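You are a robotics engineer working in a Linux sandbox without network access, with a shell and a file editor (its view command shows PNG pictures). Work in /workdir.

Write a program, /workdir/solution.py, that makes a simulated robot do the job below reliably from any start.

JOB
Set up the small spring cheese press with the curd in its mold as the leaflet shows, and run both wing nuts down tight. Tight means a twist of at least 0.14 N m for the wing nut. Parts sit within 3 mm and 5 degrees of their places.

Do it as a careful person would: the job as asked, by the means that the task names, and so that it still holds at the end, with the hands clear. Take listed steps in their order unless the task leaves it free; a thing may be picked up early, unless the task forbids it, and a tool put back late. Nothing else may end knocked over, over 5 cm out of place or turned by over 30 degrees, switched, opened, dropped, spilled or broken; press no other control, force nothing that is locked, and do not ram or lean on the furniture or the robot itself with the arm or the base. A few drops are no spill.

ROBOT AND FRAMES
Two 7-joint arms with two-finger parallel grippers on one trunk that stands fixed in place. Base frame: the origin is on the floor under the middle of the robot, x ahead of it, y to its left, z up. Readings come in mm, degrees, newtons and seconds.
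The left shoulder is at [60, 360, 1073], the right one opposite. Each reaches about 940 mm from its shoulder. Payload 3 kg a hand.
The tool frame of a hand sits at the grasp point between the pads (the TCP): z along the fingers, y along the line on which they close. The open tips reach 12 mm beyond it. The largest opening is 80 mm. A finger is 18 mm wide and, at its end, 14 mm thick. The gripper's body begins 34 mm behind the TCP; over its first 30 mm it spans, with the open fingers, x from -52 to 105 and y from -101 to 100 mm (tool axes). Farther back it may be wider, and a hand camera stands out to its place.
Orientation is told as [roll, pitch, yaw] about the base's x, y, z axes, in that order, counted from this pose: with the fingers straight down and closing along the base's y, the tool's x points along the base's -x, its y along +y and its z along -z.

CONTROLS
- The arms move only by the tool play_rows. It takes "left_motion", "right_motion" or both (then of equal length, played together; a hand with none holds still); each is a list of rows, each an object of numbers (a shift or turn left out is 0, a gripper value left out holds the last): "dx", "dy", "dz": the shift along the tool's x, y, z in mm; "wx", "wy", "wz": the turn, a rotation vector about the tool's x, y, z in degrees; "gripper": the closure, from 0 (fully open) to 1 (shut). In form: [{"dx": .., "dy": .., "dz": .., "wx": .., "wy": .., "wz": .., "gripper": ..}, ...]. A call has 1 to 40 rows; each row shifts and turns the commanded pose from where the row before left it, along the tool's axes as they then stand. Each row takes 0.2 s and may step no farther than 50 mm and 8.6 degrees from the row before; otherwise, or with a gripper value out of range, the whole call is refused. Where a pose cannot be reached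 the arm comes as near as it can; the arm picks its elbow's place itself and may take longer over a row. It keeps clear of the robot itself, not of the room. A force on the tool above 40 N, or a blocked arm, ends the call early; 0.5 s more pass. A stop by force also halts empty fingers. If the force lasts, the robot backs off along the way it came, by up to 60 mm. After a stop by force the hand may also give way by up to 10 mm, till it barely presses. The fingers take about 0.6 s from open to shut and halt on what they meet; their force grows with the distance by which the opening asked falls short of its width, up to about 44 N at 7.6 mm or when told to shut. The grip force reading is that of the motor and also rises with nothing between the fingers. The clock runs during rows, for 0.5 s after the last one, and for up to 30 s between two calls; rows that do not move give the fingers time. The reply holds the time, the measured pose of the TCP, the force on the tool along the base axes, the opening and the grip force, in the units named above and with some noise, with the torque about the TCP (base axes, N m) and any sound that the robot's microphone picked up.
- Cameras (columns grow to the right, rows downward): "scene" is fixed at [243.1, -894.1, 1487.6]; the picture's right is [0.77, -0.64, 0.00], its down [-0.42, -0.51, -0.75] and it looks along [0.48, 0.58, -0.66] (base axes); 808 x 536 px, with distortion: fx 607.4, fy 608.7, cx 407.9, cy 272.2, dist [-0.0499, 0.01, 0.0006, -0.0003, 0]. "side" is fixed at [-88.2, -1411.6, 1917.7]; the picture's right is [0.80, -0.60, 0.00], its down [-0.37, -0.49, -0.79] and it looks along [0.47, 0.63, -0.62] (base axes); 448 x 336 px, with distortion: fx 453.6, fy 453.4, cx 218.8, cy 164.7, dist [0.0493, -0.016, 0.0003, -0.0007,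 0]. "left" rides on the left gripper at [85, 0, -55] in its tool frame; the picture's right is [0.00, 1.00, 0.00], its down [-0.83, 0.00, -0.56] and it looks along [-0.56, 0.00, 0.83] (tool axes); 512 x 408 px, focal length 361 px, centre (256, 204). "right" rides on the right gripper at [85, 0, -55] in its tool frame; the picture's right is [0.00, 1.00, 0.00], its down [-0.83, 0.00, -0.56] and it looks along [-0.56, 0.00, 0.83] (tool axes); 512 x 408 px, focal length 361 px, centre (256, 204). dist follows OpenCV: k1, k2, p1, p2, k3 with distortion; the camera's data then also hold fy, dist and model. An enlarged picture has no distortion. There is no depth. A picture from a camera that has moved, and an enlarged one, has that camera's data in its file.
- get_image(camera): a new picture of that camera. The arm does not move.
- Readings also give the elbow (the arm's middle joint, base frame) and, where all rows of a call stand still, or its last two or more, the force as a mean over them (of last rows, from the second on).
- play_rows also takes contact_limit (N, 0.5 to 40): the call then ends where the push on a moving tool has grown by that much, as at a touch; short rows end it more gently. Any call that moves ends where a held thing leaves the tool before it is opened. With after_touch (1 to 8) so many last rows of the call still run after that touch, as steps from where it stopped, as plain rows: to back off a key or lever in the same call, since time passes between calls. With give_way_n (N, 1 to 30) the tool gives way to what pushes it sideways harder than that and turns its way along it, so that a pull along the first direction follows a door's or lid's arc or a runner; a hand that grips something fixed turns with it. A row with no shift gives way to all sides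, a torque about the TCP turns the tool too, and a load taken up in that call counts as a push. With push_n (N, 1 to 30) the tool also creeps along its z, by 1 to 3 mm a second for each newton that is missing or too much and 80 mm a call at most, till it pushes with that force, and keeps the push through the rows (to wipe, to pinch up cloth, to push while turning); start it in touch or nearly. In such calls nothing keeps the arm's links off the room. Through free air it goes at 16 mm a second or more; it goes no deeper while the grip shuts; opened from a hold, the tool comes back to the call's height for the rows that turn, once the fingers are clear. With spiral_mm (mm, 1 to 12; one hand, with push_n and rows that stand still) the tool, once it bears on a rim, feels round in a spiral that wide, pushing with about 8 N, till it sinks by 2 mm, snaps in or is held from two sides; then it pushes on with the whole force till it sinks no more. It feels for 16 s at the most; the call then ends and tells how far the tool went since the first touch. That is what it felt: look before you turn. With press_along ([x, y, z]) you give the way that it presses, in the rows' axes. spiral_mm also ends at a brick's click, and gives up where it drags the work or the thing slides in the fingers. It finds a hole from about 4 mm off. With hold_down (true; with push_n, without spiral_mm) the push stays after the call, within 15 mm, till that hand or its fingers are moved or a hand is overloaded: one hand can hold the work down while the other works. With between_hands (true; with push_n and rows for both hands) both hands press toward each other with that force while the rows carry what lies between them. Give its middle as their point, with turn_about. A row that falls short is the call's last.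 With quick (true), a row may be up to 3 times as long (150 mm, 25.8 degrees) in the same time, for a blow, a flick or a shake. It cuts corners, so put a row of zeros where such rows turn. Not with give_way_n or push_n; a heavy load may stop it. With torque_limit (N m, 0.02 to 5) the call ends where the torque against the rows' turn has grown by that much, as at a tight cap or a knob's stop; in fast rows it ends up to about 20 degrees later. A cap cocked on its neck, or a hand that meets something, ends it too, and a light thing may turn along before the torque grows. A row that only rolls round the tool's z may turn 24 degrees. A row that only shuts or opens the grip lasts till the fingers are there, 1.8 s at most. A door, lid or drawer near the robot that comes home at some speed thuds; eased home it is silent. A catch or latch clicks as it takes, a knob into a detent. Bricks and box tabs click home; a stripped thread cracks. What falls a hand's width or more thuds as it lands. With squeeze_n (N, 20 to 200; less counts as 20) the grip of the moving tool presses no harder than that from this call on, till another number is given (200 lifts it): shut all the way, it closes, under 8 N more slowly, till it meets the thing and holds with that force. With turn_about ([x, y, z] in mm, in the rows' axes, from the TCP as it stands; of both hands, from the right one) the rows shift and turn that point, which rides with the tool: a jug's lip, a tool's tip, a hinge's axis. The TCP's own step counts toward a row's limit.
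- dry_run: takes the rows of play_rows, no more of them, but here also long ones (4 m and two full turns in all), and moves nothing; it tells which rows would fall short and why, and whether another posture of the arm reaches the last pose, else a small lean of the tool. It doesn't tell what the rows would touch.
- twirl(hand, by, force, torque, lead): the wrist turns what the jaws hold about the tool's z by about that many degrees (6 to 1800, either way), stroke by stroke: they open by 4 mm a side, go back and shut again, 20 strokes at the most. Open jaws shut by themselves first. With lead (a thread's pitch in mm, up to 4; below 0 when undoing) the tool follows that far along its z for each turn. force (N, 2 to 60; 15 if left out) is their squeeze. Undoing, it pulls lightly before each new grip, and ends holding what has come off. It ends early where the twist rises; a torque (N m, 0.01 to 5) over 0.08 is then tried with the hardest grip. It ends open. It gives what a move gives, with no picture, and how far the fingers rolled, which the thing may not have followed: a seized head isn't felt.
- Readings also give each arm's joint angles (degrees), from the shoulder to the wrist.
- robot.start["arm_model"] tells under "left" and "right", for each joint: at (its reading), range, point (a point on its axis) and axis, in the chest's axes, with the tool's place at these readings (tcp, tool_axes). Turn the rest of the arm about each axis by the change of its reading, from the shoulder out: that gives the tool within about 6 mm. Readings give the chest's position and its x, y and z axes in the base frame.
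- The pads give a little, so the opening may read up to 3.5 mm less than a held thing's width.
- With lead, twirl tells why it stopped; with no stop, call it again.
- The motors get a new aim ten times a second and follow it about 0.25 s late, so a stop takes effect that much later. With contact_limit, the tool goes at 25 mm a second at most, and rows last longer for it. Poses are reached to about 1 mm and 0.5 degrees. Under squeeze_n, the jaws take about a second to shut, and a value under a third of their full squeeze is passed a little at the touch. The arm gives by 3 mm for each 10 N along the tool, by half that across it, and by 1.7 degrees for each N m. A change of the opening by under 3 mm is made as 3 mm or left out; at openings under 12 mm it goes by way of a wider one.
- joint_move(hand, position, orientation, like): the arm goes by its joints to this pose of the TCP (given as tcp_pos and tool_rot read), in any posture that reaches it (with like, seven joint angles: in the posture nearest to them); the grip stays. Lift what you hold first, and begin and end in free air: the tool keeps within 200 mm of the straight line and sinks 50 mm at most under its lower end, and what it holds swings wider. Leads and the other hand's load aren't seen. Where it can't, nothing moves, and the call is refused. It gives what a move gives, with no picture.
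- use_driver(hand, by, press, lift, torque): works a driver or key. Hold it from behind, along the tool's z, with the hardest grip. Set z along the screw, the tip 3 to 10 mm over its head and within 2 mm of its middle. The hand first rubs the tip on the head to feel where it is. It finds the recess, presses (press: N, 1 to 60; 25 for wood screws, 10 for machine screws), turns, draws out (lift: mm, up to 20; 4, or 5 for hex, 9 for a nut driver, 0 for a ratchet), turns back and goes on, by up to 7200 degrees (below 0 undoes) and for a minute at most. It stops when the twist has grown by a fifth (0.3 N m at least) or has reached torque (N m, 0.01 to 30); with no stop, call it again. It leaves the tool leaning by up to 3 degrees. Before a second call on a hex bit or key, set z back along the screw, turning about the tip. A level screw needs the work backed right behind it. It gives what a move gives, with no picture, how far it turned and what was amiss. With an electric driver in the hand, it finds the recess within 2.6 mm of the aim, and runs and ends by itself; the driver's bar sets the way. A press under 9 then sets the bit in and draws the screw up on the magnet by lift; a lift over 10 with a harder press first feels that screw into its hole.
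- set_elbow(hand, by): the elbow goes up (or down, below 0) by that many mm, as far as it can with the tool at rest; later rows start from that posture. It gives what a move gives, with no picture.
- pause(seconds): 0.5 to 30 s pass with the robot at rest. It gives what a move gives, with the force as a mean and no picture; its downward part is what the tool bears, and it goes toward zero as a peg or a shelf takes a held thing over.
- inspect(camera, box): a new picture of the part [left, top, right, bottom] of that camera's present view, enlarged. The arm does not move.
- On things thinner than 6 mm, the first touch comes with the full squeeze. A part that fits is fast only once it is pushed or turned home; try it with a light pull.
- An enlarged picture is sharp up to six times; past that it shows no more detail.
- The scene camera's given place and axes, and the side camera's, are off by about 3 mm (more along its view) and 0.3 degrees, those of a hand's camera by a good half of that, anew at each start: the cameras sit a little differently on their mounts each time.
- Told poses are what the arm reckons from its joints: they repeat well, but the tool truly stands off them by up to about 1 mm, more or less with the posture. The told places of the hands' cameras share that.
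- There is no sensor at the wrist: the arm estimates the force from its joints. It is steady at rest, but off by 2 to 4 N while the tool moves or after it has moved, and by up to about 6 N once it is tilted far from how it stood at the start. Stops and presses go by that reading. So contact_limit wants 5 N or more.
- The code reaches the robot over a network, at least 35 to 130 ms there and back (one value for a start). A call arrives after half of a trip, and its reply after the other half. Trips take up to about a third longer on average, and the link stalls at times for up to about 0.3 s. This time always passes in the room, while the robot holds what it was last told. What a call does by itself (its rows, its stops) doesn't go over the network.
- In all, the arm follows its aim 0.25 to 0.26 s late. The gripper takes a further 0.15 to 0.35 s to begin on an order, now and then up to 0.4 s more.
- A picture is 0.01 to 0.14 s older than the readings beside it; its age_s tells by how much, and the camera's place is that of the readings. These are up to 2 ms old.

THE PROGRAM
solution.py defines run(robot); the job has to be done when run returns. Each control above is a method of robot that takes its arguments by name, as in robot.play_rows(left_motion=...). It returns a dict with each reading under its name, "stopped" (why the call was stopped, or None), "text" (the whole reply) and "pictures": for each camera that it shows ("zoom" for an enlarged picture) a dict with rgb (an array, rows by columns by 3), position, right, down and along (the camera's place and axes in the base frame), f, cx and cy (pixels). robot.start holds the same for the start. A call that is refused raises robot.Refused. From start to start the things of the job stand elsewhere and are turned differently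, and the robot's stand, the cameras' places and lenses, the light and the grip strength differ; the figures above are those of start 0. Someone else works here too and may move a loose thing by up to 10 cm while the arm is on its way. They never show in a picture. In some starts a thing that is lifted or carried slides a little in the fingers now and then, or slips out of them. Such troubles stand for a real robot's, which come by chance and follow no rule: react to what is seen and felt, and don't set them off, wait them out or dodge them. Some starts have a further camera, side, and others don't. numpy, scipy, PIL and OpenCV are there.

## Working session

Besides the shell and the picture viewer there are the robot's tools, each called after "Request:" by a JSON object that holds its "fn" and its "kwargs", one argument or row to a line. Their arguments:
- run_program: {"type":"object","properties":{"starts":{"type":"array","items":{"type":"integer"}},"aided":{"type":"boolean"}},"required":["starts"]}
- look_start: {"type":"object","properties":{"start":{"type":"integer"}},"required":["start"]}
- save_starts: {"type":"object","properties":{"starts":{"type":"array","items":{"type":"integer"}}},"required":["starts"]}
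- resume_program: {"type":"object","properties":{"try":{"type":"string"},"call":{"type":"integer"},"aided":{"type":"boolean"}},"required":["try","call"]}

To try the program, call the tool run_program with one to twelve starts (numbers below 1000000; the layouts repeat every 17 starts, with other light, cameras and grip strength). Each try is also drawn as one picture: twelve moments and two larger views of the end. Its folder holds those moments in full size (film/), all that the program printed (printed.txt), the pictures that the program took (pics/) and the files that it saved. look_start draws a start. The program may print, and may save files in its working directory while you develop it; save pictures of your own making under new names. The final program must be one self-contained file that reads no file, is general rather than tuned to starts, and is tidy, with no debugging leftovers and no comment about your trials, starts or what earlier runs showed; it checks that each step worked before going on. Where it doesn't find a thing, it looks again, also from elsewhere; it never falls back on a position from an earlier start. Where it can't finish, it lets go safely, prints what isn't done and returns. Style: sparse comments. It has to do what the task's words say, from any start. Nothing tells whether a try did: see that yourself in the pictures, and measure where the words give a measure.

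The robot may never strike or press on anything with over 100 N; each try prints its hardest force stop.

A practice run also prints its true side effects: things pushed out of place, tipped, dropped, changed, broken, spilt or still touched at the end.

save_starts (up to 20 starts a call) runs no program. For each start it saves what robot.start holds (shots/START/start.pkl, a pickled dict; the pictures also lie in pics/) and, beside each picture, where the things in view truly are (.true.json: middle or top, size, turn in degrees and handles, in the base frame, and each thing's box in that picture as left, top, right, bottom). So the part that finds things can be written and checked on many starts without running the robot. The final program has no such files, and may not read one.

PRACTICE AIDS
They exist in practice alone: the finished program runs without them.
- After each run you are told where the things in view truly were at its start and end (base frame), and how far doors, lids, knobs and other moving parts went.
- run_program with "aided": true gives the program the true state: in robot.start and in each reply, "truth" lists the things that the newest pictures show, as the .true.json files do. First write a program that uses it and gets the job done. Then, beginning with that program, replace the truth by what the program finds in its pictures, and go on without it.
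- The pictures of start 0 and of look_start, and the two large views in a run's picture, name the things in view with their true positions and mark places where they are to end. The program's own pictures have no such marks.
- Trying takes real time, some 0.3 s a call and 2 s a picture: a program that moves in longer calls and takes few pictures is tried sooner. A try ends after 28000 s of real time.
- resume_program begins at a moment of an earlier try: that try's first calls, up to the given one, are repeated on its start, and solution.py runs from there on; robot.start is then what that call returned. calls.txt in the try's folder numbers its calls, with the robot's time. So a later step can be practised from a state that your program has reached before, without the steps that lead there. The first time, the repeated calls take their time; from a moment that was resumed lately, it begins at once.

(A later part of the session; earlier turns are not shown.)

Request:
{"fn": "run_program", "kwargs": {
  "starts": [46,47,48,49,50,39,41,62,34]
}}

```text
start 46: the program did not end by itself; ended at 45 s after 60 calls; force stops 0; side effects: none; picture: runs/029_start46/film.png
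truly, at the start (base frame, mm): spring press base middle [813.0, -202.0, 825.0], turned 4.0 degrees; whey dish middle [815.0, 228.0, 768.0], turned -27.0 degrees; cheese mold middle [761.0, 88.0, 787.0], turned 168.0 degrees; drained curd middle [843.0, -346.0, 778.0], turned -91.0 degrees; maple follower middle [866.0, -427.0, 773.0], turned -92.0 degrees; walnut pusher middle [938.0, -416.0, 760.0], turned 70.0 degrees; oak crossbar middle [758.0, -425.0, 774.0], turned -91.0 degrees; spring cup middle [842.0, 119.0, 762.0], turned 141.0 degrees; press spring middle [896.0, 115.0, 759.0], turned -99.0 degrees; wide washer middle [685.0, 105.0, 766.0], turned -90.0 degrees; spring cup middle [648.0, -338.0, 762.0], turned 172.0 degrees; press spring middle [685.0, -406.0, 771.0], turned -158.0 degrees; wide washer middle [688.0, -455.0, 766.0], turned -91.0 degrees; wing nut middle [714.0, 6.0, 765.0], turned -69.0 degrees; wing nut middle [637.0, -509.0, 755.0], turned 69.0 degrees; cheese mold board middle [760.0, 135.0, 758.0], turned -90.0 degrees
truly, at the end (base frame, mm): spring press base middle [813.0, -202.0, 825.0], turned 4.0 degrees; whey dish middle [815.0, 228.0, 768.0], turned -27.0 degrees; cheese mold middle [761.0, 88.0, 787.0], turned 168.0 degrees; drained curd middle [843.0, -346.0, 778.0], turned -91.0 degrees; maple follower middle [866.0, -427.0, 773.0], turned -92.0 degrees; walnut pusher middle [938.0, -416.0, 760.0], turned 70.0 degrees; oak crossbar middle [758.0, -425.0, 774.0], turned -91.0 degrees; spring cup middle [842.0, 119.0, 762.0], turned 141.0 degrees; press spring middle [896.0, 115.0, 759.0], turned -99.0 degrees; wide washer middle [685.0, 105.0, 766.0], turned -90.0 degrees; spring cup middle [648.0, -338.0, 762.0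], turned 172.0 degrees; press spring middle [685.0, -406.0, 771.0], turned -158.0 degrees; wide washer middle [688.0, -455.0, 766.0], turned -91.0 degrees; wing nut middle [714.0, 6.0, 765.0], turned -69.0 degrees; wing nut middle [637.0, -509.0, 755.0], turned 69.0 degrees; spring press leaflet middle [1111.0, -64.0, 878.0], turned -80.0 degrees

start 47: the simulator could not run this start; take another

start 48: the program ran to its end; ended at 1384 s after 917 calls; force stops 0; side effects: none; picture: runs/029_start48/film.png
truly, at the start (base frame, mm): spring press base middle [797.0, -135.0, 825.0], turned 21.0 degrees; whey dish middle [904.0, 112.0, 763.0], turned 129.0 degrees; cheese mold middle [762.0, 72.0, 787.0], turned 115.0 degrees; drained curd middle [923.0, -320.0, 766.0], turned -115.0 degrees; maple follower middle [820.0, -381.0, 773.0], turned -20.0 degrees; walnut pusher middle [910.0, -482.0, 760.0], turned 25.0 degrees; oak crossbar middle [755.0, -415.0, 774.0], turned -90.0 degrees; spring cup middle [658.0, 168.0, 762.0], turned -116.0 degrees; press spring middle [630.0, 260.0, 759.0], turned -40.0 degrees; wide washer middle [685.0, 105.0, 766.0], turned -90.0 degrees; spring cup middle [705.0, -347.0, 762.0], turned 153.0 degrees; press spring middle [683.0, -558.0, 759.0], turned -63.0 degrees; wide washer middle [685.0, -445.0, 766.0], turned -90.0 degrees; wing nut middle [696.0, 51.0, 765.0], turned 89.0 degrees; wing nut middle [620.0, -385.0, 755.0], turned 84.0 degrees; cheese mold board middle [760.0, 135.0, 758.0], turned -90.0 degrees
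truly, at the end (base frame, mm): spring press base middle [682.0, -102.0, 825.0], turned -8.0 degrees; whey dish middle [681.0, -103.0, 772.0], turned 49.0 degrees; cheese mold middle [680.0, -104.0, 795.0], turned 121.0 degrees; drained curd middle [679.0, -104.0, 786.0], turned -103.0 degrees; maple follower middle [681.0, -104.0, 823.0], turned -28.0 degrees; walnut pusher middle [681.0, -104.0, 834.0], turned 76.0 degrees; oak crossbar middle [682.0, -102.0, 856.0], turned -8.0 degrees; spring cup middle [608.0, -93.0, 868.0], turned -124.0 degrees; press spring middle [606.0, -93.0, 880.0], turned -33.0 degrees; wide washer middle [608.0, -92.0, 895.0], turned -83.0 degrees; spring cup middle [756.0, -112.0, 868.0], turned 160.0 degrees; press spring middle [755.0, -112.0, 880.0], turned -61.0 degrees; wide washer middle [757.0, -112.0, 895.0], turned -93.0 degrees; wing nut middle [691.0, 203.0, 765.0], turned 121.0 degrees; wing nut middle [620.0, -385.0, 755.0], turned 84.0 degrees
trying again: stopped in row 9 (right hand): the held thing left the tool; the commanded pose is now the measured one
trying again: stopped in row 12 (right hand): the held thing left the tool; the commanded pose is now the measured one
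trying again: the fingers met something on the way to the nut
trying again: the fingers met something on the way to the nut
trying again: the fingers met something on the way to the nut
trying again: the fingers met something on the way to the nut
trying again: the fingers met something on the way to the nut
trying again: the fingers met something on the way to the nut
trying again: the fingers met something on the way to the nut
trying again: the fingers met something on the way to the nut
                                   ~~~~~~~~~^^^^^
  File "solution.py", line 1823, in install
    self.persist(step)
    ~~~~~~~~~~~~^^^^^^
  File "solution.py", line 1792, in persist
    raise Stuck(trouble or 'there is no headway')
<run_path>.Stuck: the fingers met something on the way to the nut

real 2282 sim 1384

start 49: the program ran to its end; ended at 1734 s after 1003 calls; force stops 0; side effects: none; picture: runs/029_start49/film.png
truly, at the start (base frame, mm): spring press base middle [818.0, -199.0, 825.0], turned -78.0 degrees; whey dish middle [836.0, 187.0, 768.0], turned 86.0 degrees; cheese mold middle [781.0, 46.0, 787.0], turned 25.0 degrees; drained curd middle [839.0, -385.0, 778.0], turned -90.0 degrees; maple follower middle [923.0, -423.0, 761.0], turned -152.0 degrees; walnut pusher middle [819.0, -484.0, 772.0], turned 101.0 degrees; oak crossbar middle [755.0, -465.0, 774.0], turned -90.0 degrees; spring cup middle [753.0, 198.0, 762.0], turned -25.0 degrees; press spring middle [753.0, 140.0, 771.0], turned 70.0 degrees; wide washer middle [689.0, 55.0, 766.0], turned -90.0 degrees; spring cup middle [658.0, -382.0, 762.0], turned -65.0 degrees; press spring middle [616.0, -554.0, 753.0], turned 90.0 degrees; wide washer middle [685.0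, -495.0, 766.0], turned -90.0 degrees; wing nut middle [652.0, -124.0, 753.0], turned -11.0 degrees; wing nut middle [631.0, -612.0, 753.0], turned -64.0 degrees; cheese mold board middle [764.0, 85.0, 758.0], turned -90.0 degrees
truly, at the end (base frame, mm): spring press base middle [711.0, -180.0, 825.0], turned -37.0 degrees; whey dish middle [711.0, -180.0, 772.0], turned 94.0 degrees; cheese mold middle [711.0, -180.0, 795.0], turned 2.0 degrees; drained curd middle [712.0, -180.0, 786.0], turned -98.0 degrees; maple follower middle [711.0, -181.0, 823.0], turned -129.0 degrees; walnut pusher middle [711.0, -181.0, 834.0], turned 95.0 degrees; oak crossbar middle [711.0, -180.0, 856.0], turned -37.0 degrees; spring cup middle [651.0, -134.0, 868.0], turned -30.0 degrees; press spring middle [652.0, -135.0, 880.0], turned 59.0 degrees; wide washer middle [651.0, -134.0, 895.0], turned -106.0 degrees; spring cup middle [770.0, -225.0, 868.0], turned -74.0 degrees; press spring middle [770.0, -224.0, 880.0], turned 61.0 degrees; wide washer middle [770.0, -225.0, 895.0], turned -105.0 degrees; wing nut middle [651.0, -134.0, 908.0], turned 151.0 degrees; wing nut middle [770.0, -225.0, 908.0], turned 118.0 degrees
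trying again: the spring does not sit right
real 3202 sim 1734

start 50: the simulator could not run this start; take another

start 39: the simulator could not run this start; take another

start 41: the simulator could not run this start; take another

start 62: the program ran to its end; ended at 2188 s after 1271 calls; force stops 0; side effects: none; picture: runs/029_start62/film.png
truly, at the start (base frame, mm): spring press base middle [812.0, -172.0, 825.0], turned -10.0 degrees; whey dish middle [738.0, 237.0, 768.0], turned 19.0 degrees; cheese mold middle [800.0, 65.0, 787.0], turned -90.0 degrees; drained curd middle [839.0, -335.0, 778.0], turned -90.0 degrees; maple follower middle [845.0, -507.0, 773.0], turned -84.0 degrees; walnut pusher middle [919.0, -475.0, 760.0], turned -158.0 degrees; oak crossbar middle [755.0, -415.0, 774.0], turned -90.0 degrees; spring cup middle [883.0, 233.0, 756.0], turned -29.0 degrees; press spring middle [623.0, 188.0, 759.0], turned 145.0 degrees; wide washer middle [685.0, 105.0, 766.0], turned -90.0 degrees; spring cup middle [708.0, -326.0, 762.0], turned -10.0 degrees; press spring middle [712.0, -397.0, 771.0], turned -158.0 degrees; wide washer middle [685.0, -445.0, 766.0], turned -90.0 degrees; wing nut middle [727.0, -10.0, 752.0], turned -30.0 degrees; wing nut middle [734.0, -563.0, 752.0], turned 64.0 degrees; cheese mold board middle [760.0, 135.0, 758.0], turned -90.0 degrees
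truly, at the end (base frame, mm): spring press base middle [709.0, -142.0, 825.0], turned -19.0 degrees; whey dish middle [709.0, -142.0, 772.0], turned -165.0 degrees; cheese mold middle [708.0, -142.0, 795.0], turned -95.0 degrees; drained curd middle [707.0, -143.0, 786.0], turned -79.0 degrees; maple follower middle [707.0, -143.0, 823.0], turned -65.0 degrees; walnut pusher middle [707.0, -142.0, 834.0], turned -124.0 degrees; oak crossbar middle [708.0, -142.0, 856.0], turned 161.0 degrees; spring cup middle [637.0, -118.0, 868.0], turned -116.0 degrees; press spring middle [637.0, -118.0, 880.0], turned 142.0 degrees; wide washer middle [637.0, -118.0, 895.0], turned -93.0 degrees; spring cup middle [779.0, -166.0, 868.0], turned -10.0 degrees; press spring middle [779.0, -166.0, 880.0], turned -160.0 degrees; wide washer middle [780.0, -165.0, 895.0], turned -48.0 degrees; wing nut middle [638.0, -118.0, 908.0], turned 151.0 degrees; wing nut middle [780.0, -166.0, 908.0], turned 122.0 degrees
trying again: the jaws did not close on the nut as they should
trying again: the jaws did not close on the nut as they should
trying again: the nut is not where it was
trying again: stopped in row 4 (right hand): the held thing left the tool; the commanded pose is now the measured one
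trying again: the washer does not go in
real 3736 sim 2188

start 34: the simulator could not run this start; take another
```

```bash
cd /workdir && ls runs/029_start46 runs/029_start47 runs/029_start50 2>&1 | head -40; tail -c 1500 runs/029_start46/printed.txt; echo; tail -n 15 runs/029_start46/log.txt | cut -c1-220; tail -n 5 runs/029_start46/calls.txt | cut -c1-200; nproc; free -g; df -h /workdir /tmp | cat
```

```text
runs/029_start46:
calls.txt
film
film.png
log.txt
pics
printed.txt
solution.py

runs/029_start47:
log.txt
pics
printed.txt
solution.py

runs/029_start50:
log.txt
pics
printed.txt
solution.py

    0 == look
   21 calibrated left [ 0.36  0.96 -0.75] 0.83 offset [ 0.32 -0.23 -0.5 ]
   45 calibrated right [ 1.44 -1.19  1.25] 0.83 offset [0.45 0.04 0.34]
56 43.6 s play_rows
57 43.6 s get_image
58 43.7 s dry_run
59 45.4 s play_rows
60 45.5 s get_image
2
               total        used        free      shared  buff/cache   available
Mem:               3           0           3           0           0           3
Swap:              0           0           0
Filesystem      Size  Used Avail Use% Mounted on
/dev/vda        252G  6.7G   75G   9% /
/dev/vda        252G  6.7G   75G   9% /
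```

```bash
cd /workdir && grep -nE "^(==|TROUBLE|SEARCH)|TROUBLE|SEARCH|seated" runs/029_start48/log.txt | cut -c1-200 | head -60
```

```text
73:  271   seated True dish [-0.94 -0.72  0.17] lean 0.2
93:  330   seated True mold [ 1.11  0.02 -0.15] lean 0.3
111:  378 TROUBLE stopped in row 9 (right hand): the held thing left the tool; the commanded pose is now the measured one
113:  387 SEARCH curd [ 836.94 -293.05  756.37]
136:  478   seated True curd [-2.11 -0.91 -1.68] lean 0.4
156:  536   seated True follower [ 0.42  0.46 -0.08] lean 0.1
176:  602   seated True pusher [ 0.71  0.34 -1.23] lean 0.2
197:  668   seated True bar [ 0.83  0.3  -0.21] lean 0.8
218:  724   seated True cup [ 0.41 -0.33 -0.01] lean 0.3
239:  783   seated True cup [ 0.58  0.4  -0.13] lean 0.4
259:  849   seated True spring [-1.65 -0.65  1.3 ] lean 0.5
280:  920   seated True spring [-0.77  0.56  0.25] lean 1.3
300:  979   seated True washer [ 0.53 -0.22  1.53] lean 0.7
316: 1016 TROUBLE stopped in row 12 (right hand): the held thing left the tool; the commanded pose is now the measured one
318: 1024 SEARCH washer [ 726.79 -323.92  756.37]
336: 1094   seated True washer [ 0.66 -0.39  1.33] lean 0.6
347: 1128 TROUBLE the fingers met something on the way to the nut
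356: 1158 TROUBLE the fingers met something on the way to the nut
365: 1190 TROUBLE the fingers met something on the way to the nut
374: 1222 TROUBLE the fingers met something on the way to the nut
383: 1254 TROUBLE the fingers met something on the way to the nut
392: 1286 TROUBLE the fingers met something on the way to the nut
401: 1316 TROUBLE the fingers met something on the way to the nut
410: 1348 TROUBLE the fingers met something on the way to the nut
```

```bash
cd /workdir && for s in 47 50 39 41 34; do echo "-- $s"; tail -c 400 runs/029_start$s/printed.txt; tail -n 3 runs/029_start$s/log.txt | cut -c1-160; ls -la --time-style=full-iso runs/029_start$s | head -8 | cut -c30-; done; sed -n 336,366p runs/029_start48/log.txt | cut -c1-260
```

```text
-- 47
    0 == look
   23 calibrated left [-0.5  -1.18  3.01] 0.79 offset [ 0.23 -0.3  -0.58]
   52 calibrated right [-1.34  0.65 -0.1 ] 0.82 offset [ 0.42 -0.06  0.38]

096 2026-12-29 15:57:32.955454166 +0000 .
096 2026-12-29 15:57:48.911454839 +0000 ..
096 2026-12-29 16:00:43.091462186 +0000 .link
163 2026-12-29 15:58:26.947456443 +0000 log.txt
096 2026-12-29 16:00:43.063462184 +0000 pics
  0 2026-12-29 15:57:32.407454143 +0000 printed.txt
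432 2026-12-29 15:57:31.997289247 +0000 solution.py
-- 50
    0 == look
   21 calibrated left [-1.74  0.57  0.28] 0.74 offset [-0.27 -0.38 -0.41]
   47 calibrated right [ 1.02 -0.96 -1.42] 0.77 offset [ 0.17 -0.36  0.4 ]

096 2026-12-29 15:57:49.559454866 +0000 .
096 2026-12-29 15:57:48.911454839 +0000 ..
096 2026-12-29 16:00:43.116734906 +0000 .link
163 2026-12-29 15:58:40.379457010 +0000 log.txt
096 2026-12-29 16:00:43.111462186 +0000 pics
  0 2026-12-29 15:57:49.217026074 +0000 printed.txt
432 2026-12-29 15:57:48.916202279 +0000 solution.py
-- 39
   10     elbow raised from [8, 27, 30, 96, -49, 73, -61] to [19, 24, 17, 97, -44, 69, -64]
   19 calibrated left [ 1.85  0.29 -2.35] 0.78 offset [ 0.46  0.08 -0.53]
   45 calibrated right [-2.34  1.2   0.61] 0.83 offset [0.24 0.46 0.48]

096 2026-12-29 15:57:31.023454085 +0000 .
096 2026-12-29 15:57:48.911454839 +0000 ..
096 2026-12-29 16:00:43.111462186 +0000 .link
252 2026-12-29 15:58:21.443456211 +0000 log.txt
096 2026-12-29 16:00:43.079462185 +0000 pics
  0 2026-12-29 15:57:29.923660374 +0000 printed.txt
432 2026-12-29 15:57:29.567604069 +0000 solution.py
-- 41
    0 == look
   22 calibrated left [-0.58 -0.08 -3.36] 0.80 offset [-0.39 -0.22 -0.67]
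   50 calibrated right [-2.9   1.01 -0.68] 0.74 offset [ 0.26 -1.23  0.59]

096 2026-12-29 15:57:32.815454160 +0000 .
096 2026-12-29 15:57:48.911454839 +0000 ..
096 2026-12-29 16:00:43.091462186 +0000 .link
163 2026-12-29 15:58:24.503456340 +0000 log.txt
096 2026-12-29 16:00:43.067462185 +0000 pics
  0 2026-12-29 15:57:32.299454138 +0000 printed.txt
432 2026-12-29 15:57:31.894273714 +0000 solution.py
-- 34
   18 calibrated left [-0.25  0.18 -1.41] 0.82 offset [-0.25 -0.44 -0.53]
   42     elbow raised from [-9, 36, 24, 85, -55, 52, -94] to [1, 34, 10, 85, -46, 48, -97]
   44 calibrated right [-1.27 -0.83  0.98] 0.82 offset [ 0.   -0.76  0.35]

096 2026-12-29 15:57:30.283454053 +0000 .
096 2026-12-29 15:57:48.911454839 +0000 ..
096 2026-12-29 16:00:43.111462186 +0000 .link
347 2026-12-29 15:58:19.967456149 +0000 log.txt
096 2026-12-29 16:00:43.083462185 +0000 pics
  0 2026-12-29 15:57:29.831454034 +0000 printed.txt
432 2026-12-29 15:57:29.442962580 +0000 solution.py
 1094   seated True washer [ 0.66 -0.39  1.33] lean 0.6
 1096 CHECKPOINT washer1 time 1096.1 real 1951
 1096 == nut0
 1096   plan nut n74 left grasp 2.4 [695.6 208.2 769. ] y30 s38.8 open 52 -> stage 2.2 [692.5 206.4 772.3] y-150 s32.0 fall 0.0 lean 20 2.5s
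 1096   plan nut n74 left grasp 2.4 [695.6 208.2 769. ] y30 s38.8 open 52 -> stage 2.2 [692.5 206.4 772.3] y-150 s32.0 fall 0.0 lean 20 1.9s
 1113   recognise #96 nut 0.66 [682.2 199.8 764.9] y121 l90.6 mid [691.1 205.  764.7] moved [ 0.5 -0.2 -0.4]
 1113   plan nut n73 left grasp 1.0 [696.1 208.  768.6] y30 s38.6 open 52 -> stage 2.2 [690.5 207.2 772.3] y-75 s32.0 fall 0.0 lean 20 1.9s
 1118   confirm moved [ 0.02 -0.13 -0.5 ]
 1121     grip 52.5 l [695.8 207.6 817.7] y31 s38.8 err [-0.2 -0.5 -0.5] F [0.9, 1.4, 1.2] M 0.36 w 52.1 0.1 q [10, 58, -5, 64, 26, 90, 28] 
 1128     STOP l [696.5 208.3 771.8] y31 s38.4 err [ 0.3 -0.   3.1] F [-0.5, 0.3, 3.0] M 0.33 w 52.1 0.0 q [9, 63, -5, 62, 26, 87, 28] ["stopped in row 9 (left hand): the force on the tool changed by as much as was asked; the commanded pose now lies on the row
 1128     lowered False 3.6 over the level F [-0.5  0.3  3. ]
 1128 TROUBLE the fingers met something on the way to the nut
 1135   plan nut n72 left grasp 1.2 [696.1 207.9 768.1] y31 s38.4 open 52 -> stage 2.2 [691.  207.3 772.3] y-90 s32.0 fall 0.0 lean 20 2.5s
 1135   plan nut n72 left grasp 1.2 [696.1 207.9 768.1] y31 s38.4 open 52 -> stage 2.2 [691.  207.3 772.3] y-90 s32.0 fall 0.0 lean 20 2.0s
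 1145   recognise #98 nut 0.66 [682.7 198.8 764.2] y121 l90.4 mid [691.5 204.1 764.2] moved [ 0.4 -0.8 -0.1]
 1145   plan nut n72 left grasp 1.3 [696.5 207.1 768.1] y31 s38.4 open 52 -> stage 2.2 [679.8 207.  772.3] y-120 s32.0 fall 0.0 lean 20 1.7s
 1151   confirm moved [0.04 0.07 0.17]
 1154     grip 52.5 l [696.4 207.3 817.2] y31 s38.6 err [-0.2  0.1 -0.3] F [-0.1, 1.6, 0.8] M 0.32 w 52.1 0.1 q [9, 58, -4, 64, 25, 89, 29] 
 1158     STOP l [696.4 206.9 771.5] y31 s38.6 err [-0.1 -0.3  2.5] F [-0.9, -0.3, 2.2] M 0.37 w 52.1 0.0 q [9, 63, -3, 62, 25, 87, 28] ["stopped in row 9 (left hand): the force on the tool changed by as much as was asked; the commanded pose now lies on the ro
 1158     lowered False 3.3 over the level F [-0.9 -0.3  2.2]
 1158 TROUBLE the fingers met something on the way to the nut
 1166   plan nut n72 left grasp 1.6 [696.8 207.3 768. ] y31 s42.3 open 52 -> stage 2.0 [691.  219.4 772. ] y-90 s32.0 fall 0.0 lean 16 2.1s
 1166   plan nut n72 left grasp 1.6 [696.8 207.3 768. ] y31 s42.3 open 52 -> stage 2.0 [691.  219.4 772. ] y-90 s32.0 fall 0.0 lean 16 2.1s
 1175   recognise #100 nut 0.68 [682.5 199.  764.2] y121 l90.4 mid [691.4 204.3 764.1] moved [-0.2  0.1 -0.2]
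 1175   plan nut n72 left grasp 1.2 [696.1 207.1 768.2] y31 s34.4 open 52 -> stage 2.5 [680.1 206.6 772.5] y-135 s32.0 fall 0.0 lean 24 2.0s
 1182   confirm moved [0.09 0.08 0.21]
 1184     grip 52.5 l [696.4 207.3 816.7] y31 s34.5 err [ 0.2  0.2 -0.9] F [0.6, 1.2, 0.2] M 0.2 w 52.1 0.0 q [10, 55, -4, 70, 24, 83, 28] 
 1190     STOP l [696.6 206.7 771.6] y31 s34.6 err [-0.1 -0.4  2.4] F [0.1, 0.4, 1.6] M 0.36 w 52.1 0.2 q [10, 60, -3, 68, 24, 81, 28] ["stopped in row 10 (left hand): the force on the tool changed by as much as was asked; the commanded pose now lies on the ro
 1190     lowered False 3.1 over the level F [0.1 0.4 1.6]
 1190 TROUBLE the fingers met something on the way to the nut
 1198   plan nut n72 left grasp 0.9 [696.4 207.3 768.2] y31 s38.2 open 52 -> stage 2.3 [726.1 111.  772.3] y-60 s32.0 fall 0.0 lean 20 2.0s
```

```bash
cd /workdir && cat src/h_work.py
```

```text
# ---------------------------------------------------------------- handling the parts

# What leads each part into place; the heights over the table of its foot there and where it is first led;
# how far it may be let fall, and how far off centre and aslant it may look once it is seated.
Seat = collections.namedtuple('Seat', 'guide foot mouth fall play lean')
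SEATS = {'dish': Seat('rods', RECESS, SLAB, 1.5, 2.8, 1.6), 'mold': Seat('dish', 20, 27, 2, 3, 3), 'curd': Seat('mold', 20, 80, 46, 5.5, 6),
         'follower': Seat('mold', 62, 80, 6, 3.5, 4.5), 'pusher': Seat('follower', 74, 94, 6, 3.5, 4.5),
         'bar': Seat('rods', 104, ROD_TOP, 8, 3, 3), 'cup': Seat('rod', 118, ROD_TOP, 25, 3, 6),
         'spring': Seat('rod', 120, ROD_TOP, 6, 4, 8), 'washer': Seat('rod', 148, ROD_TOP, 5, 3, 8),
         'nut': Seat('rod', ROD_TOP - 2, ROD_TOP, 1, 3, 6)}
# The curd is only nipped by so much, which should give at least that force; the small parts are squeezed lightly.
CURD_NIP, CURD_FORCE, LIGHT_SQUEEZE, FULL_SQUEEZE = 5.2, 1.7, 20, 200
# Pinched by its wall, the dish looks farther from the camera than it ends up when it is let go.
DISH_SETBACK = np.array([1.6, 0, -0.8])
TRIES, PATIENCE = 9, 4500


class Handler(Looker):
    """Picks things up and puts them down."""

    deadline = PATIENCE

    def carrier(self):
        return next((arm for arm in self.arms if arm.held), None)

    def feel(self, arm):
        """Finds how the held thing sits between the pads."""
        thing = arm.held
        if arm.width < max(arm.held_width - 5, 1) or arm.squeeze < 0.3:
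            raise Trouble(f'the {thing.kind} has left the hand')
        near = apply(arm.load, thing.shape.middle) if thing.shape.radius < 45 else np.array([0, 0, 10.0])
        view = arm.view(apply(arm.tool, near), min(1.15 * thing.shape.radius + 8, 70), past_load=False)
        squash = np.diag([1, arm.squash, 1, 1])
        axes, T = arm.tool[:3, :3], arm.tool @ squash @ arm.load
        starts = [shifted(rotated(T, turn(axes[:, 1], pitch), arm.tool[:3, 3]), axes @ (x, 0, z))
                  for pitch, x, z in itertools.product((0, -15, 15), (0, -4, 4), (0, -4, 4, 9))]
        fits = [Fit(thing.shape, start, [view], (2, 0.4, 2, 3, 6, 3), axes=axes) for start in starts]
        height = apply(T, thing.shape.middle)[2]

        def merit(fit):
            return fit.gain - 0.15 * max(apply(fit.pose, thing.shape.middle)[2] - height - 2, 0) ** 2
        stayed = fits[0].refine(1.0, 0.6, 0.4, 0.25)
        slid = best_fit(fits[1:], (2.0, 1.2, 0.7, 0.4, 0.25), merit)
        fit = slid if merit(slid) > 1.15 * merit(stayed) + 0.2 else stayed
        if fit.score < FAINT:
            raise Trouble(f'the {thing.kind} does not show in the hand')
        load = np.linalg.inv(arm.tool @ squash) @ fit.pose
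        arm.load = pose(load[:3, 3] + (thing.kind == 'dish') * DISH_SETBACK, Rotation.from_matrix(load[:3, :3]).as_matrix())

    def shove(self, thing, doubt):
        push = Planner(self.scene, self.arms, thing, None, doubt).shove()
        if not push:
            raise Trouble(f'no hand can take the {thing.kind} where it lies')
        arm, start, stop, end = push
        self.travel(arm, raised(start, 45))
        arm.grip(0)
        arm.settle(raised(start, 20))
        if arm.lower(start[2, 3]):
            arm.follow(arm.track([shifted(arm.aim, (stop - start)[:3, 3])], 4), contact_limit=10)
            thing.pose = shifted(thing.pose, end - thing.middle)
        arm.move(raised(shifted(arm.aim, 3 * unit((start - stop)[:3, 3])), 45))
        arm.grip(FULLY_OPEN)

    def size_up(self, thing, goal, doubt):
        """Looks at a thing from where the hand will come, until the way to take it is settled."""
        grasp = Planner(self.scene, self.arms, thing, goal(), doubt).plan()[0]
        for looks in range(6):
            views = self.examine(thing, grasp.arm, grasp.tool[:3, :3]) if grasp else self.examine(thing)
            self.recognise(thing, views)
            before, grasp = grasp, Planner(self.scene, self.arms, thing, goal(), doubt).plan()[0]
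            if not grasp:
                self.shove(thing, doubt)
            elif before and grasp.arm is before.arm and (looks or apart(grasp.tool, before.tool) < 20):
                return grasp, views
        raise Trouble(f'no hand can take the {thing.kind} where it lies')

    def close_on(self, thing, grasp):
        """Shuts the jaws and tells whether they have the thing; the curd holds badly where it has been dented."""
        arm = grasp.arm
        if thing.kind != 'curd':
            arm.grip(0, squeeze_n=LIGHT_SQUEEZE if thing.shape.radius < 25 else FULL_SQUEEZE)
            arm.squash = 1.0
            return -min(4.5, grasp.width / 2) < arm.width - grasp.width < 2.5
        arm.grip(grasp.width - CURD_NIP - min(len(thing.dents), 2), squeeze_n=FULL_SQUEEZE)
        arm.rest(1.0)
        arm.squash = min((arm.width + 1) / grasp.width, 1.0)
        if arm.squeeze < CURD_FORCE:
            thing.dents.append(arm.tool[:3, 1])
        return arm.squeeze >= CURD_FORCE or len(thing.dents) > 2

    def take(self, thing, goal, doubt):
        grasp, views = self.size_up(thing, goal, doubt)
        arm, seen = grasp.arm, grasp.tool @ grasp.load
        thing.pose = seen
        clear = np.clip(apply(seen, thing.shape.corners)[:, 2].max() - grasp.tool[2, 3] + 20, 12, 45)
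        self.travel(arm, raised(grasp.tool, clear + 25))
        if thing.kind != 'base':
            self.confirm(thing, views + [self.picture(arm, thing)])
        tool = shifted(grasp.tool, thing.middle - apply(seen, thing.shape.middle))
        arm.grip(grasp.opening)
        arm.settle(raised(tool, clear))
        if not arm.lower(tool[2, 3]) and arm.tool[2, 3] > tool[2, 3] + 2.5:
            raise Trouble(f'the fingers met something on the way to the {thing.kind}')
        if not self.close_on(thing, grasp):
            arm.grip(grasp.opening)
            raise Trouble(f'the jaws did not close on the {thing.kind} as they should')
        arm.held, arm.load, arm.held_width, arm.source = thing, inverse(arm.tool) @ thing.pose, arm.width, tool
        arm.load[1, 3] -= (inverse(arm.tool) @ tool)[1, 3]
        return arm

    def pick_up(self, thing, goal, doubt):
        arm = self.take(thing, goal, doubt)
        arm.move(raised(arm.aim, 25))
        self.feel(arm)

    def confirm(self, thing, views):
        """Refines a pose with a last picture that must still show the thing there."""
        fit = Fit(thing.shape, thing.pose, views, (3, 3, 3, 4, 4, 4)).refine(0.7, 0.4, 0.25)
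        if Fit(thing.shape, fit.pose, views[-1:], (1, 1, 0.5, 1, 1, 1)).refine(0.4, 0.25).score < 0.5 * fit.score:
            raise Lost(thing)
        thing.pose = fit.pose

    def line_up(self, arm, goal, doubt):
        """Holds a thing just over the place where it is to be let go; if there is none, where it came from."""
        for _ in range(3):
            release = Planner(self.scene, self.arms, arm.held, goal, doubt).let_go(arm) or Release(0, arm.source, 0.5, False)
            place, rise = release.tool @ arm.load, goal.rise if release.final else 20
            self.travel(arm, raised(release.tool, rise))
            self.feel(arm)
            tool = place @ inverse(arm.load)
            if apart(tool, release.tool) < 4 and length((tool - release.tool)[:3, 3]) < 3:
                arm.settle(raised(tool, rise - 8))
                return release._replace(tool=tool)
        raise Trouble(f'the {arm.held.kind} keeps sliding in the fingers')

    def let_go(self, arm, rest=None):
        thing = arm.held
        thing.pose = arm.tool @ arm.load if rest is None else rest
        arm.held = None
        arm.grip(min(arm.width + 9, FULLY_OPEN))
        arm.move(raised(arm.aim, np.clip(apply(thing.pose, thing.shape.corners)[:, 2].max() - arm.tool[2, 3] + 30, 25, 70)))
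        arm.grip(FULLY_OPEN)
        return thing

    def find_guide(self, arm, guide, axes):
        """Looks at the part that leads the next one, and moves what is known of the press to match."""
        views = self.examine(guide, arm, axes)
        starts = [shifted(guide.pose, (x, y, 0)) for x, y in itertools.product((0, -5, 5), repeat=2)]
        fit = best_fit([Fit(guide.shape, T, views, (4, 4, 1.5, 0.5, 0.5, 2)) for T in starts], (2.0, 1.2, 0.7, 0.4, 0.25))
        if fit.score < SEEN:
            raise Lost(self.scene.base)
        return (fit.pose - guide.pose)[:3, 3]

    def find_seat(self, arm, kind, rod, release):
        """Measures where a part is to go, with the hand turned as it will be there, so that its errors cancel."""
        if not (release and release.final) or (arm.sighted is not None and apart(arm.sighted, release.tool) < 28):
            return
        self.forget_seat()
        scene, guide, axes = self.scene, SEATS[kind].guide, release.tool[:3, :3]
        if guide == 'rods':
            tips = np.array([scene.rod(i).pose[:3, 3] for i in (0, 1)])
            found = tips + [self.find_guide(arm, scene.rod(i), axes) for i in (0, 1)]
            if abs(length(found[1] - found[0]) - length(tips[1] - tips[0])) > 2:
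                raise Lost(scene.base)
            turned = turn(UP, bearing(found[1] - found[0]) - bearing(tips[1] - tips[0]))
            scene.move_press(shifted(rotated(pose(), turned, tips.mean(0)), (found - tips).mean(0)))
        else:
            scene.move_press(pose(self.find_guide(arm, scene.rod(rod) if guide == 'rod' else scene.all(guide)[0], axes)))
        arm.sighted = release.tool

    def forget_seat(self):
        for arm in self.arms:
            arm.sighted = None

    def seat(self, kind, rod):
        """The pose in which a part belongs on the press as it stands now."""
        base, seat = self.scene.base.pose, SEATS[kind]
        if seat.guide in STOCK:
            over = self.scene.all(seat.guide)[0].pose[:2, 3]
        else:
            over = (base if rod is None else self.scene.rod(rod).pose)[:2, 3]
        return pose(np.r_[over, base[2, 3] + seat.foot], turn(UP, bearing(base[:3, 0])))

    def seat_goal(self, kind, rod):
        seat = SEATS[kind]
        poses = spun(self.seat(kind, rod), (0, 180) if kind == 'bar' else ALL_ROUND)
        return Goal(poses, np.zeros(len(poses)), seat.fall, seat.mouth - seat.foot + 12)

    def is_seated(self, thing, rod):
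        miss = apply(thing.pose, thing.shape.height * UP) - apply(self.seat(thing.kind, rod), thing.shape.height * UP)
        return length(miss[:2]) < SEATS[thing.kind].play and abs(miss[2]) < (4.5 if thing.kind in ('curd', 'spring') else 3) and lean(thing.pose) < SEATS[thing.kind].lean

    def check_seat(self, thing, rod, arm=None):
        views = self.examine(thing, arm, arm and arm.aim[:3, :3])
        starts = [shifted(thing.pose, by) for by in itertools.product((0, -1.7, 1.7), repeat=3)]
        shaded = thing.kind == 'curd'
        thing.pose, score = identify(thing.kind, starts, views, 0.7, shaded=shaded)
        if score < (FAINT if shaded else SURE) or not self.is_seated(thing, rod):
            self.recognise(thing, views)
        if not self.is_seated(thing, rod):
            raise Trouble(f'the {thing.kind} does not sit right')
        thing.placed = True

    def insert(self, arm, release, rod):
        kind = arm.held.kind
        bottom, mouth = release.tool[2, 3] + np.array([release.fall, SEATS[kind].mouth - SEATS[kind].foot])
        for level in sorted({max(mouth - 4, bottom), bottom}, reverse=True):
            if not arm.lower(level, 8 if level > bottom else 4):
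                if arm.tool[2, 3] > max(bottom + 2.5, mouth - 5):
                    raise Trouble(f'the {kind} does not go in')
                break
        self.check_seat(self.let_go(arm, release.tool @ arm.load), rod, arm)

    def set_down(self, arm, release):
        arm.lower(release.tool[2, 3] + release.fall)
        thing = self.let_go(arm)
        self.recognise(thing, self.examine(thing, arm, arm.aim[:3, :3]))

    def recover(self, trouble, search):
        print(f'trying again: {trouble}')
        for arm in self.arms:
            arm.rest(1.0)
            if arm.held:
                try:
                    self.feel(arm)
                except Trouble:
                    lost = arm.held
                    lost.pose = arm.tool @ arm.load
                    lost.pose[2, 3] = self.scene.floors(lost.middle, 0)[0]
                    arm.held, trouble = None, Lost(lost)
                    arm.grip(arm.held_width + 9)
            if self.scene and self.headroom(arm, arm.aim, 5) < 15:
                arm.move(raised(arm.aim, 20 - self.headroom(arm, arm.aim, 0).clip(-70, 0)))
            if not arm.held:
                arm.grip(FULLY_OPEN)
        if search and isinstance(trouble, Lost):
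            self.find_again(trouble.thing)

    def find_again(self, thing):
        scene, was, rod = self.scene, thing.pose, self.scene.nearest_rod(thing)
        if thing.kind in SEATS and not scene.placed(thing.kind, rod) and length((self.seat(thing.kind, rod) - was)[:2, 3]) < 20:
            try:
                thing.pose = self.seat(thing.kind, rod)
                return self.check_seat(thing, rod)
            except Lost:
                pass
        known = scene.things
        scene.things = [t for t in known if t is not thing and not (t.placed and thing.kind == 'base')]
        try:
            self.search(thing.kind, was[:3, 3])
        except Trouble:
            scene.things = known
            raise Lost(thing)
        if thing.kind == 'base':
            found = min(spun(scene.base.pose, (0, 180)), key=lambda T: apart(T, was))
            scene.things = known
            scene.move_press(found @ inverse(was))

    def persist(self, step, search=True):
        """Repeats a step, told how much has gone wrong so far, until it reports that it is done."""
        failures, trouble = 0, None
        while failures < TRIES:
            if max(arm.time for arm in self.arms) > self.deadline:
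                raise Stuck('it takes too long')
            try:
                if trouble:
                    self.recover(trouble, search)
                trouble = None
                if step(0.6 * failures):
                    return
                failures += 0.25
            except Trouble as error:
                failures, trouble = failures + 1, error
        raise Stuck(trouble or 'there is no headway')
```

```bash
cd /workdir && cat src/e_find.py
```

```text
# ---------------------------------------------------------------- finding things

def likeness(kind, tones):
    mean, spread = COLOURS[kind]
    return np.exp(-0.5 * (((tones - np.float32(mean)) / np.float32(spread)) ** 2).sum(-1))


def colour_overlap(kind, T, views):
    """How well the patch of a kind's colour matches the outline of the thing."""
    if kind not in COLOURS:
        return 1.0
    shape, back = SHAPES[kind], inverse(T)
    middle = apply(T, shape.middle)
    grid = np.stack(np.meshgrid(*2 * [np.linspace(-1.25, 1.25, 28)]), -1).reshape(-1, 2) * shape.radius
    both, either = 0.0, 1e-6
    for view in views:
        points = middle + grid @ view.camera[:3, :2].T
        pixels = view.project(points)
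        keep = view.inside(pixels) & ~view.covered(points)
        if keep.any():
            beyond = points[keep] + 2 * shape.radius * unit(points[keep] - view.eye)
            inside = shape.hides(apply(back, beyond), apply(back, view.eye), 0.0)
            coloured = np.minimum(likeness(kind, sample(view.tones, pixels[keep][None])[0]) / 0.15, 1)
            both, either = both + np.minimum(inside, coloured).sum(), either + np.maximum(inside, coloured).sum()
    return both / either


def distance_inside(mask):
    return cv2.distanceTransform(mask.astype(np.uint8), cv2.DIST_L2, 5)


def look_up(grid, origin, points):
    x, y = np.moveaxis(points[..., :2] - origin + 0.5, -1, 0).astype(int)
    return grid[np.clip(y, 0, grid.shape[0] - 1), np.clip(x, 0, grid.shape[1] - 1)]


class Mosaic:
    """Plumb views laid together on level planes, one cell to the mm."""

    def __init__(self, views):
        self.views = views
        eyes = np.array([v.eye[:2] for v in views])
        self.origin = eyes.min(0) - 170
        self.size = (eyes.max(0) + 170 - self.origin).astype(int)
        self.trust = [self.weights(v) for v in views]
        self.layers = {}

    @staticmethod
    def weights(view):
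        pixels = np.stack(np.meshgrid(*(np.arange(4, n, 8) for n in view.size)), -1)
        clear = ~view.covered(view.on_level(pixels.reshape(-1, 2), view.eye[2] - 300), 4.0).reshape(pixels.shape[:2])
        weight = clear * np.exp(-((pixels - view.centre) ** 2).sum(-1) / (0.42 * view.f) ** 2)
        weight[[0, -1]] = weight[:, [0, -1]] = 0
        return cv2.resize(weight.astype(np.float32), tuple(view.size))

    def flatten(self, view, image, z, cell=1):
        corners = np.float32([[0, 0], [1, 0], [1, 1], [0, 1]]) * view.size
        target = (view.on_level(corners, z)[:, :2] - self.origin) / cell
        H = cv2.getPerspectiveTransform(np.float32(corners), np.float32(target))
        return cv2.warpPerspective(image, H, tuple(self.size // cell))

    def layer(self, z):
        """Mean colours and mean edge directions (as doubled angles) at a height."""
        z = round(z)
        if z not in self.layers:
            total, weights, ones = 0.0, 0.005, np.ones(3, np.float32)
            for view, trust in zip(self.views, self.trust):
                tones, weight = self.flatten(view, view.tones, z), self.flatten(view, trust, z)[..., None]
                gx, gy = (cv2.Sobel(cv2.GaussianBlur(tones, (0, 0), 0.8), cv2.CV_32F, d, 1 - d) for d in (1, 0))
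                power = (gx * gx + gy * gy) @ ones + 0.08
                edges = [(gx * gx - gy * gy) @ ones / power, 2 * gx * gy @ ones / power]
                total, weights = total + weight * np.dstack([tones] + edges), weights + weight
            self.layers[z] = total / weights
        return self.layers[z]

    def sharpest_level(self, levels):
        """The height at which the views agree best."""
        details = [cv2.GaussianBlur(v.tones[..., 0], (0, 0), 1.5) - cv2.GaussianBlur(v.tones[..., 0], (0, 0), 5)
                   for v in self.views]
        details = [np.tanh(d / 0.02) * np.sqrt(t) for d, t in zip(details, self.trust)]

        def agreement(z):
            flat = np.array([self.flatten(v, d, z, 3) for v, d in zip(self.views, details)])
            return (flat.sum(0) ** 2).sum() / (flat ** 2).sum()
        return max(levels, key=agreement)

    def table_top(self, table):
        """How far each cell lies inside the wooden top, clear of floor, leaflet and cloth."""
        tones = cv2.blur(self.layer(table + BOARD)[..., :3], (5, 5))
        wood = (np.abs(tones) < [0.75, 0.2, 0.24]).all(-1) & (tones @ [-1, 3, 0] < 0.65) & tones.any(-1)
        wood = np.pad(cv2.medianBlur(wood.astype(np.uint8), 15), 60)
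        closed = (distance_inside(distance_inside(wood == 0) < 55) > 55).astype(np.uint8)
        cv2.floodFill(closed, None, (0, 0), 2)
        top = (closed != 2)[60:-60, 60:-60].astype(np.uint8)
        cold = cv2.medianBlur(((tones[..., 1] < -0.2) | (tones[..., 2] < -0.2)).astype(np.uint8), 7)
        for patch in cv2.findContours(cold, cv2.RETR_EXTERNAL, cv2.CHAIN_APPROX_SIMPLE)[0]:
            if patch[:, 0, 0].max() > self.size[0] - 12 and len(patch) > 20:
                cv2.fillConvexPoly(top, cv2.convexHull(patch), 0)
        return distance_inside(top)

    def by_colour(self, kind, z):
        like = np.clip(likeness(kind, self.layer(z)[..., :3]) / 0.3 - 0.4, 0, 1)
        size = SHAPES[kind].radius
        return cv2.GaussianBlur(like, (0, 0), size / 2) - cv2.GaussianBlur(like, (0, 0), size * 1.2)

    def by_edges(self, kind, z, yaw):
        shape = SHAPES[kind]
        cell = 1 + int(shape.radius / 45)
        edges = cv2.resize(self.layer(z)[..., 3:], None, fx=1 / cell, fy=1 / cell, interpolation=cv2.INTER_AREA)
        points, tangents = shape.edges(2000 * UP)
        top = np.abs(points[:, 2] - RIMS[kind][0]) < 2
        points, tangents = (a[top] @ turn(UP, yaw).T for a in (points, tangents))
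        half = int(np.abs(points[:, :2]).max() / cell) + 3
        kernel = np.zeros((2 * half + 1, 2 * half + 1, 2), np.float32)
        doubled = 2 * np.arctan2(tangents[:, 0], -tangents[:, 1])
        x, y = np.round(points[:, :2] / cell + half).astype(int).T
        np.add.at(kernel, (y, x), np.c_[np.cos(doubled), np.sin(doubled)] / len(points))
        kernel = cv2.GaussianBlur(kernel, (0, 0), 0.6)
        match = sum(cv2.filter2D(edges[..., i], -1, kernel[..., i], borderType=cv2.BORDER_CONSTANT) for i in (0, 1))
        return cv2.resize(match, tuple(self.size))

    def spots(self, kind, table):
        """The likely places for a kind of thing, best first: point, turn, the floor if that is told, and strength."""
        shape = SHAPES[kind]
        rim, floors = RIMS.get(kind, (0, []))
        yaws = [0] if shape.round else range(-180, 0, 3)
        maps = [((self.by_edges(kind, table + floor + rim, yaw), table + floor + rim, yaw, table + floor)
                 for floor in floors for yaw in yaws)]
        if kind in COLOURS:
            z = table + 6 + 0.6 * shape.height
            maps.append([(self.by_colour(kind, z), z, 0, None)])
        gap = int(min(0.8 * shape.radius, 40))
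        peaks = []
        for strength, z, yaw, floor in itertools.chain(*maps):
            highest = strength == cv2.dilate(strength, np.ones((gap, gap), np.uint8))
            for y, x in np.argwhere(highest & (strength > 0.1)):
                peaks.append((-strength[y, x], np.r_[self.origin + [x, y], z], yaw, floor))
        kept = []
        for strength, point, yaw, floor in sorted(peaks, key=lambda p: p[0]):
            if all(length((point - other)[:2]) > gap for other in kept):
                kept.append(point)
                yield point, yaw, floor, -strength


def colour_middle(kind, point, views):
    """The middle of the patch of a kind's colour near a point."""
    reach = 1.6 * SHAPES[kind].radius
    cells = point + np.stack(np.meshgrid(*2 * [np.linspace(-reach, reach, 41)], [0]), -1).reshape(-1, 3)
    like = np.mean([np.clip(likeness(kind, sample(v.tones, v.project(cells)[None])[0]) / 0.3 - 0.4, 0, 1) for v in views], axis=0)
    for _ in range(4):
        weight = like ** 2 * np.exp(-((cells - point) ** 2).sum(1) / (0.8 * reach) ** 2) + 1e-6
        point = weight @ cells / weight.sum()
    return point


def resting_poses(kind, point, floors, yaw=0.0):
    """The ways in which a thing may rest with its middle over a point."""
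    shape = SHAPES[kind]
    for tilt, floor in itertools.product(LEANS.get(kind, [0]), floors):
        if kind not in LEANS or (shape.round and tilt % 180 == 0):
            yaws = [yaw]
        else:
            yaws = range(0, 360 if tilt % 180 else 180, 30 if tilt > 45 or not shape.round else 60)
        for R in (turn(UP, y) @ turn([1, 0, 0], tilt) for y in yaws):
            position = np.r_[point[:2], 0] - R @ shape.middle
            position[2] = floor - (shape.corners @ R.T)[:, 2].min() if tilt else floor
            yield pose(position, R)


def lowest(kind, T):
    return apply(T, SHAPES[kind].corners)[:, 2].min()


def identify(kind, starts, views, coarsest=3.0, floor=-np.inf, shaded=False):
    """The best pose of a thing from several guesses, and how well the pictures bear it out."""
    def overlap(fit):
        return 1.0 if shaded else colour_overlap(kind, fit.pose, views)

    def merit(fit):
        sunk = max(floor - 1.5 - lowest(kind, fit.pose), 0)
        return max(fit.gain, 0.01) * overlap(fit) * (1.15 if lean(fit.pose) < 45 else 1) / (1 + sunk)
    pixel = min(v.depth(starts[0][:3, 3]) / v.f for v in views)
    scales = [s for s in (3.0, 2.0, 1.2, 0.7, 0.4, 0.25) if 0.6 * pixel < s <= coarsest]
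    height = 0.02 if kind == 'base' else 1.2 if np.isfinite(floor) else 3
    loose = np.multiply((8, 8, height, 0.001, 0.001, 12) if kind in PLATFORMS else (8, 8, height, 8, 8, 12), coarsest / 3)
    starts = [raised(T, max(floor - lowest(kind, T), 0)) for T in starts]
    best = best_fit([Fit(SHAPES[kind], T, views, loose) for T in starts], scales, merit)
    return best.pose, best.score * overlap(best) ** 0.5


class Terrain:
    """The height of everything on the table, one cell to the mm."""

    def __init__(self, origin, ground, things):
        tops = np.zeros_like(ground)
        for corners in sorted((apply(t.pose, s.corners) for t in things for s in t.shape.solids), key=lambda c: c[:, 2].max()):
            outline = cv2.convexHull(np.int32(16 * (corners[:, :2] - origin)))
            cv2.fillConvexPoly(tops, outline, float(corners[:, 2].max()), shift=4)
        self.origin, self.maps = origin, {0: np.maximum(tops, ground)}

    def height(self, points, margin=0):
        """The greatest height within a margin of each point."""
        if margin not in self.maps:
            square = round(0.41 * margin)
            grown = cv2.dilate(self.maps[0], np.ones((2 * square + 1,) * 2, np.uint8))
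            self.maps[margin] = cv2.dilate(grown, cv2.getStructuringElement(cv2.MORPH_CROSS, (3, 3)), iterations=margin - square)
        return look_up(self.maps[margin], self.origin, points)

    def gap(self, points, margin):
        return (points[..., 2] - self.height(points, margin)).min(-1)

    def headroom(self, arm, tools, widths, margin=0):
        """How far each tool pose could sink before the hand or the arm met something."""
        tips, links = np.vstack([fingers(round(w)).skin(4) for w in widths]), arm.links(tools)
        return np.min([self.gap(apply_all(tools, tips), 2 + margin), self.gap(apply_all(tools, PALM.skin(12)), 7 + margin) - 2,
                       self.gap(links, 35) - 58, self.gap(links, 60) - 30], axis=0)


class Scene:
    """What is known to stand on the table."""

    def __init__(self, mosaic):
        self.things, self.reserved = [], []
        self.table = float(mosaic.sharpest_level(range(650, 850, 3))) - BOARD
        self.origin, self.top = mosaic.origin, mosaic.table_top(self.table)
        # The leaflet and whatever else lies beyond the bare top count as a steep bank.
        behind = np.arange(self.top.shape[1]) > np.argwhere(self.top > 0)[:, 1].mean()
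        self.bank = np.float32(np.minimum(2.5 * distance_inside(self.top == 0), 200) * behind)

    def inland(self, points):
        return look_up(self.top, self.origin, points)

    def on_table(self, T):
        return pose(np.r_[T[:2, 3], self.table], turn(UP, bearing(T[:3, 0])))

    def all(self, kind):
        return [t for t in self.things if t.kind == kind]

    def loose(self, kind):
        return [t for t in self.all(kind) if not t.placed]

    def missing(self):
        return [kind for kind in STOCK if len(self.all(kind)) < STOCK[kind]]

    def placed(self, kind, rod):
        return next((t for t in self.all(kind) if t.placed and (rod is None or self.nearest_rod(t) == rod)), None)

    def nearest_rod(self, thing):
        return int(apply(inverse(self.base.pose), thing.middle)[0] > 0) if STOCK[thing.kind] == 2 else None

    @property
    def base(self):
        return self.all('base')[0]

    def rod(self, index):
        return Thing('rod', self.base.pose @ pose([*RODS[index], ROD_TOP]))

    def move_press(self, move):
        for thing in self.things:
            if thing.placed or thing is self.base:
                thing.pose = move @ thing.pose

    def terrain(self, without=(), also=()):
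        return Terrain(self.origin, self.bank + np.float32(self.table), [t for t in self.things if t not in without] + list(also))

    def covers(self, point, without=()):
        return [(t.shape, t.pose, -0.8) for t in self.things
                if t not in without and length(t.middle - point) < t.shape.radius + 90]

    def floors(self, point, spread):
        """The heights of what lies under and round a point."""
        column = np.r_[point[:2], self.table] + np.vstack([np.zeros((1, 3)), ring(spread, 0, count=8)[0]])
        heights = np.full(len(column), self.table)
        for thing in self.things:
            if thing.kind in PLATFORMS:
                top = thing.pose[2, 3] + RIMS[thing.kind][0]
                heights[thing.distance(column + (top - 6 - self.table) * UP) < 0] = top
        return heights

    def candidates(self, kind, mosaic, count):
        """Poses and scores of things of a kind that are not known yet, best first."""
        shape = SHAPES[kind]
        free = (spot for spot in mosaic.spots(kind, self.table)
                if self.inland(spot[0]) > 6 and not any(t.claims(kind, spot[0]) for t in self.things))
        found = []
        for point, yaw, floor, strength in itertools.islice(free, count):
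            views = sorted((v for v in mosaic.views if v.sees(point)), key=lambda v: length((v.eye - point)[:2]))
            if views:
                floors = [floor] if floor else np.unique(self.floors(point, 0.6 * shape.radius))
                T, score = identify(kind, list(resting_poses(kind, point, floors, yaw)), views[:3 if shape.radius < 60 else 5])
                found.append((score * strength, T, score))
        return [f[1:] for f in sorted(found, key=lambda f: -f[0])]
```

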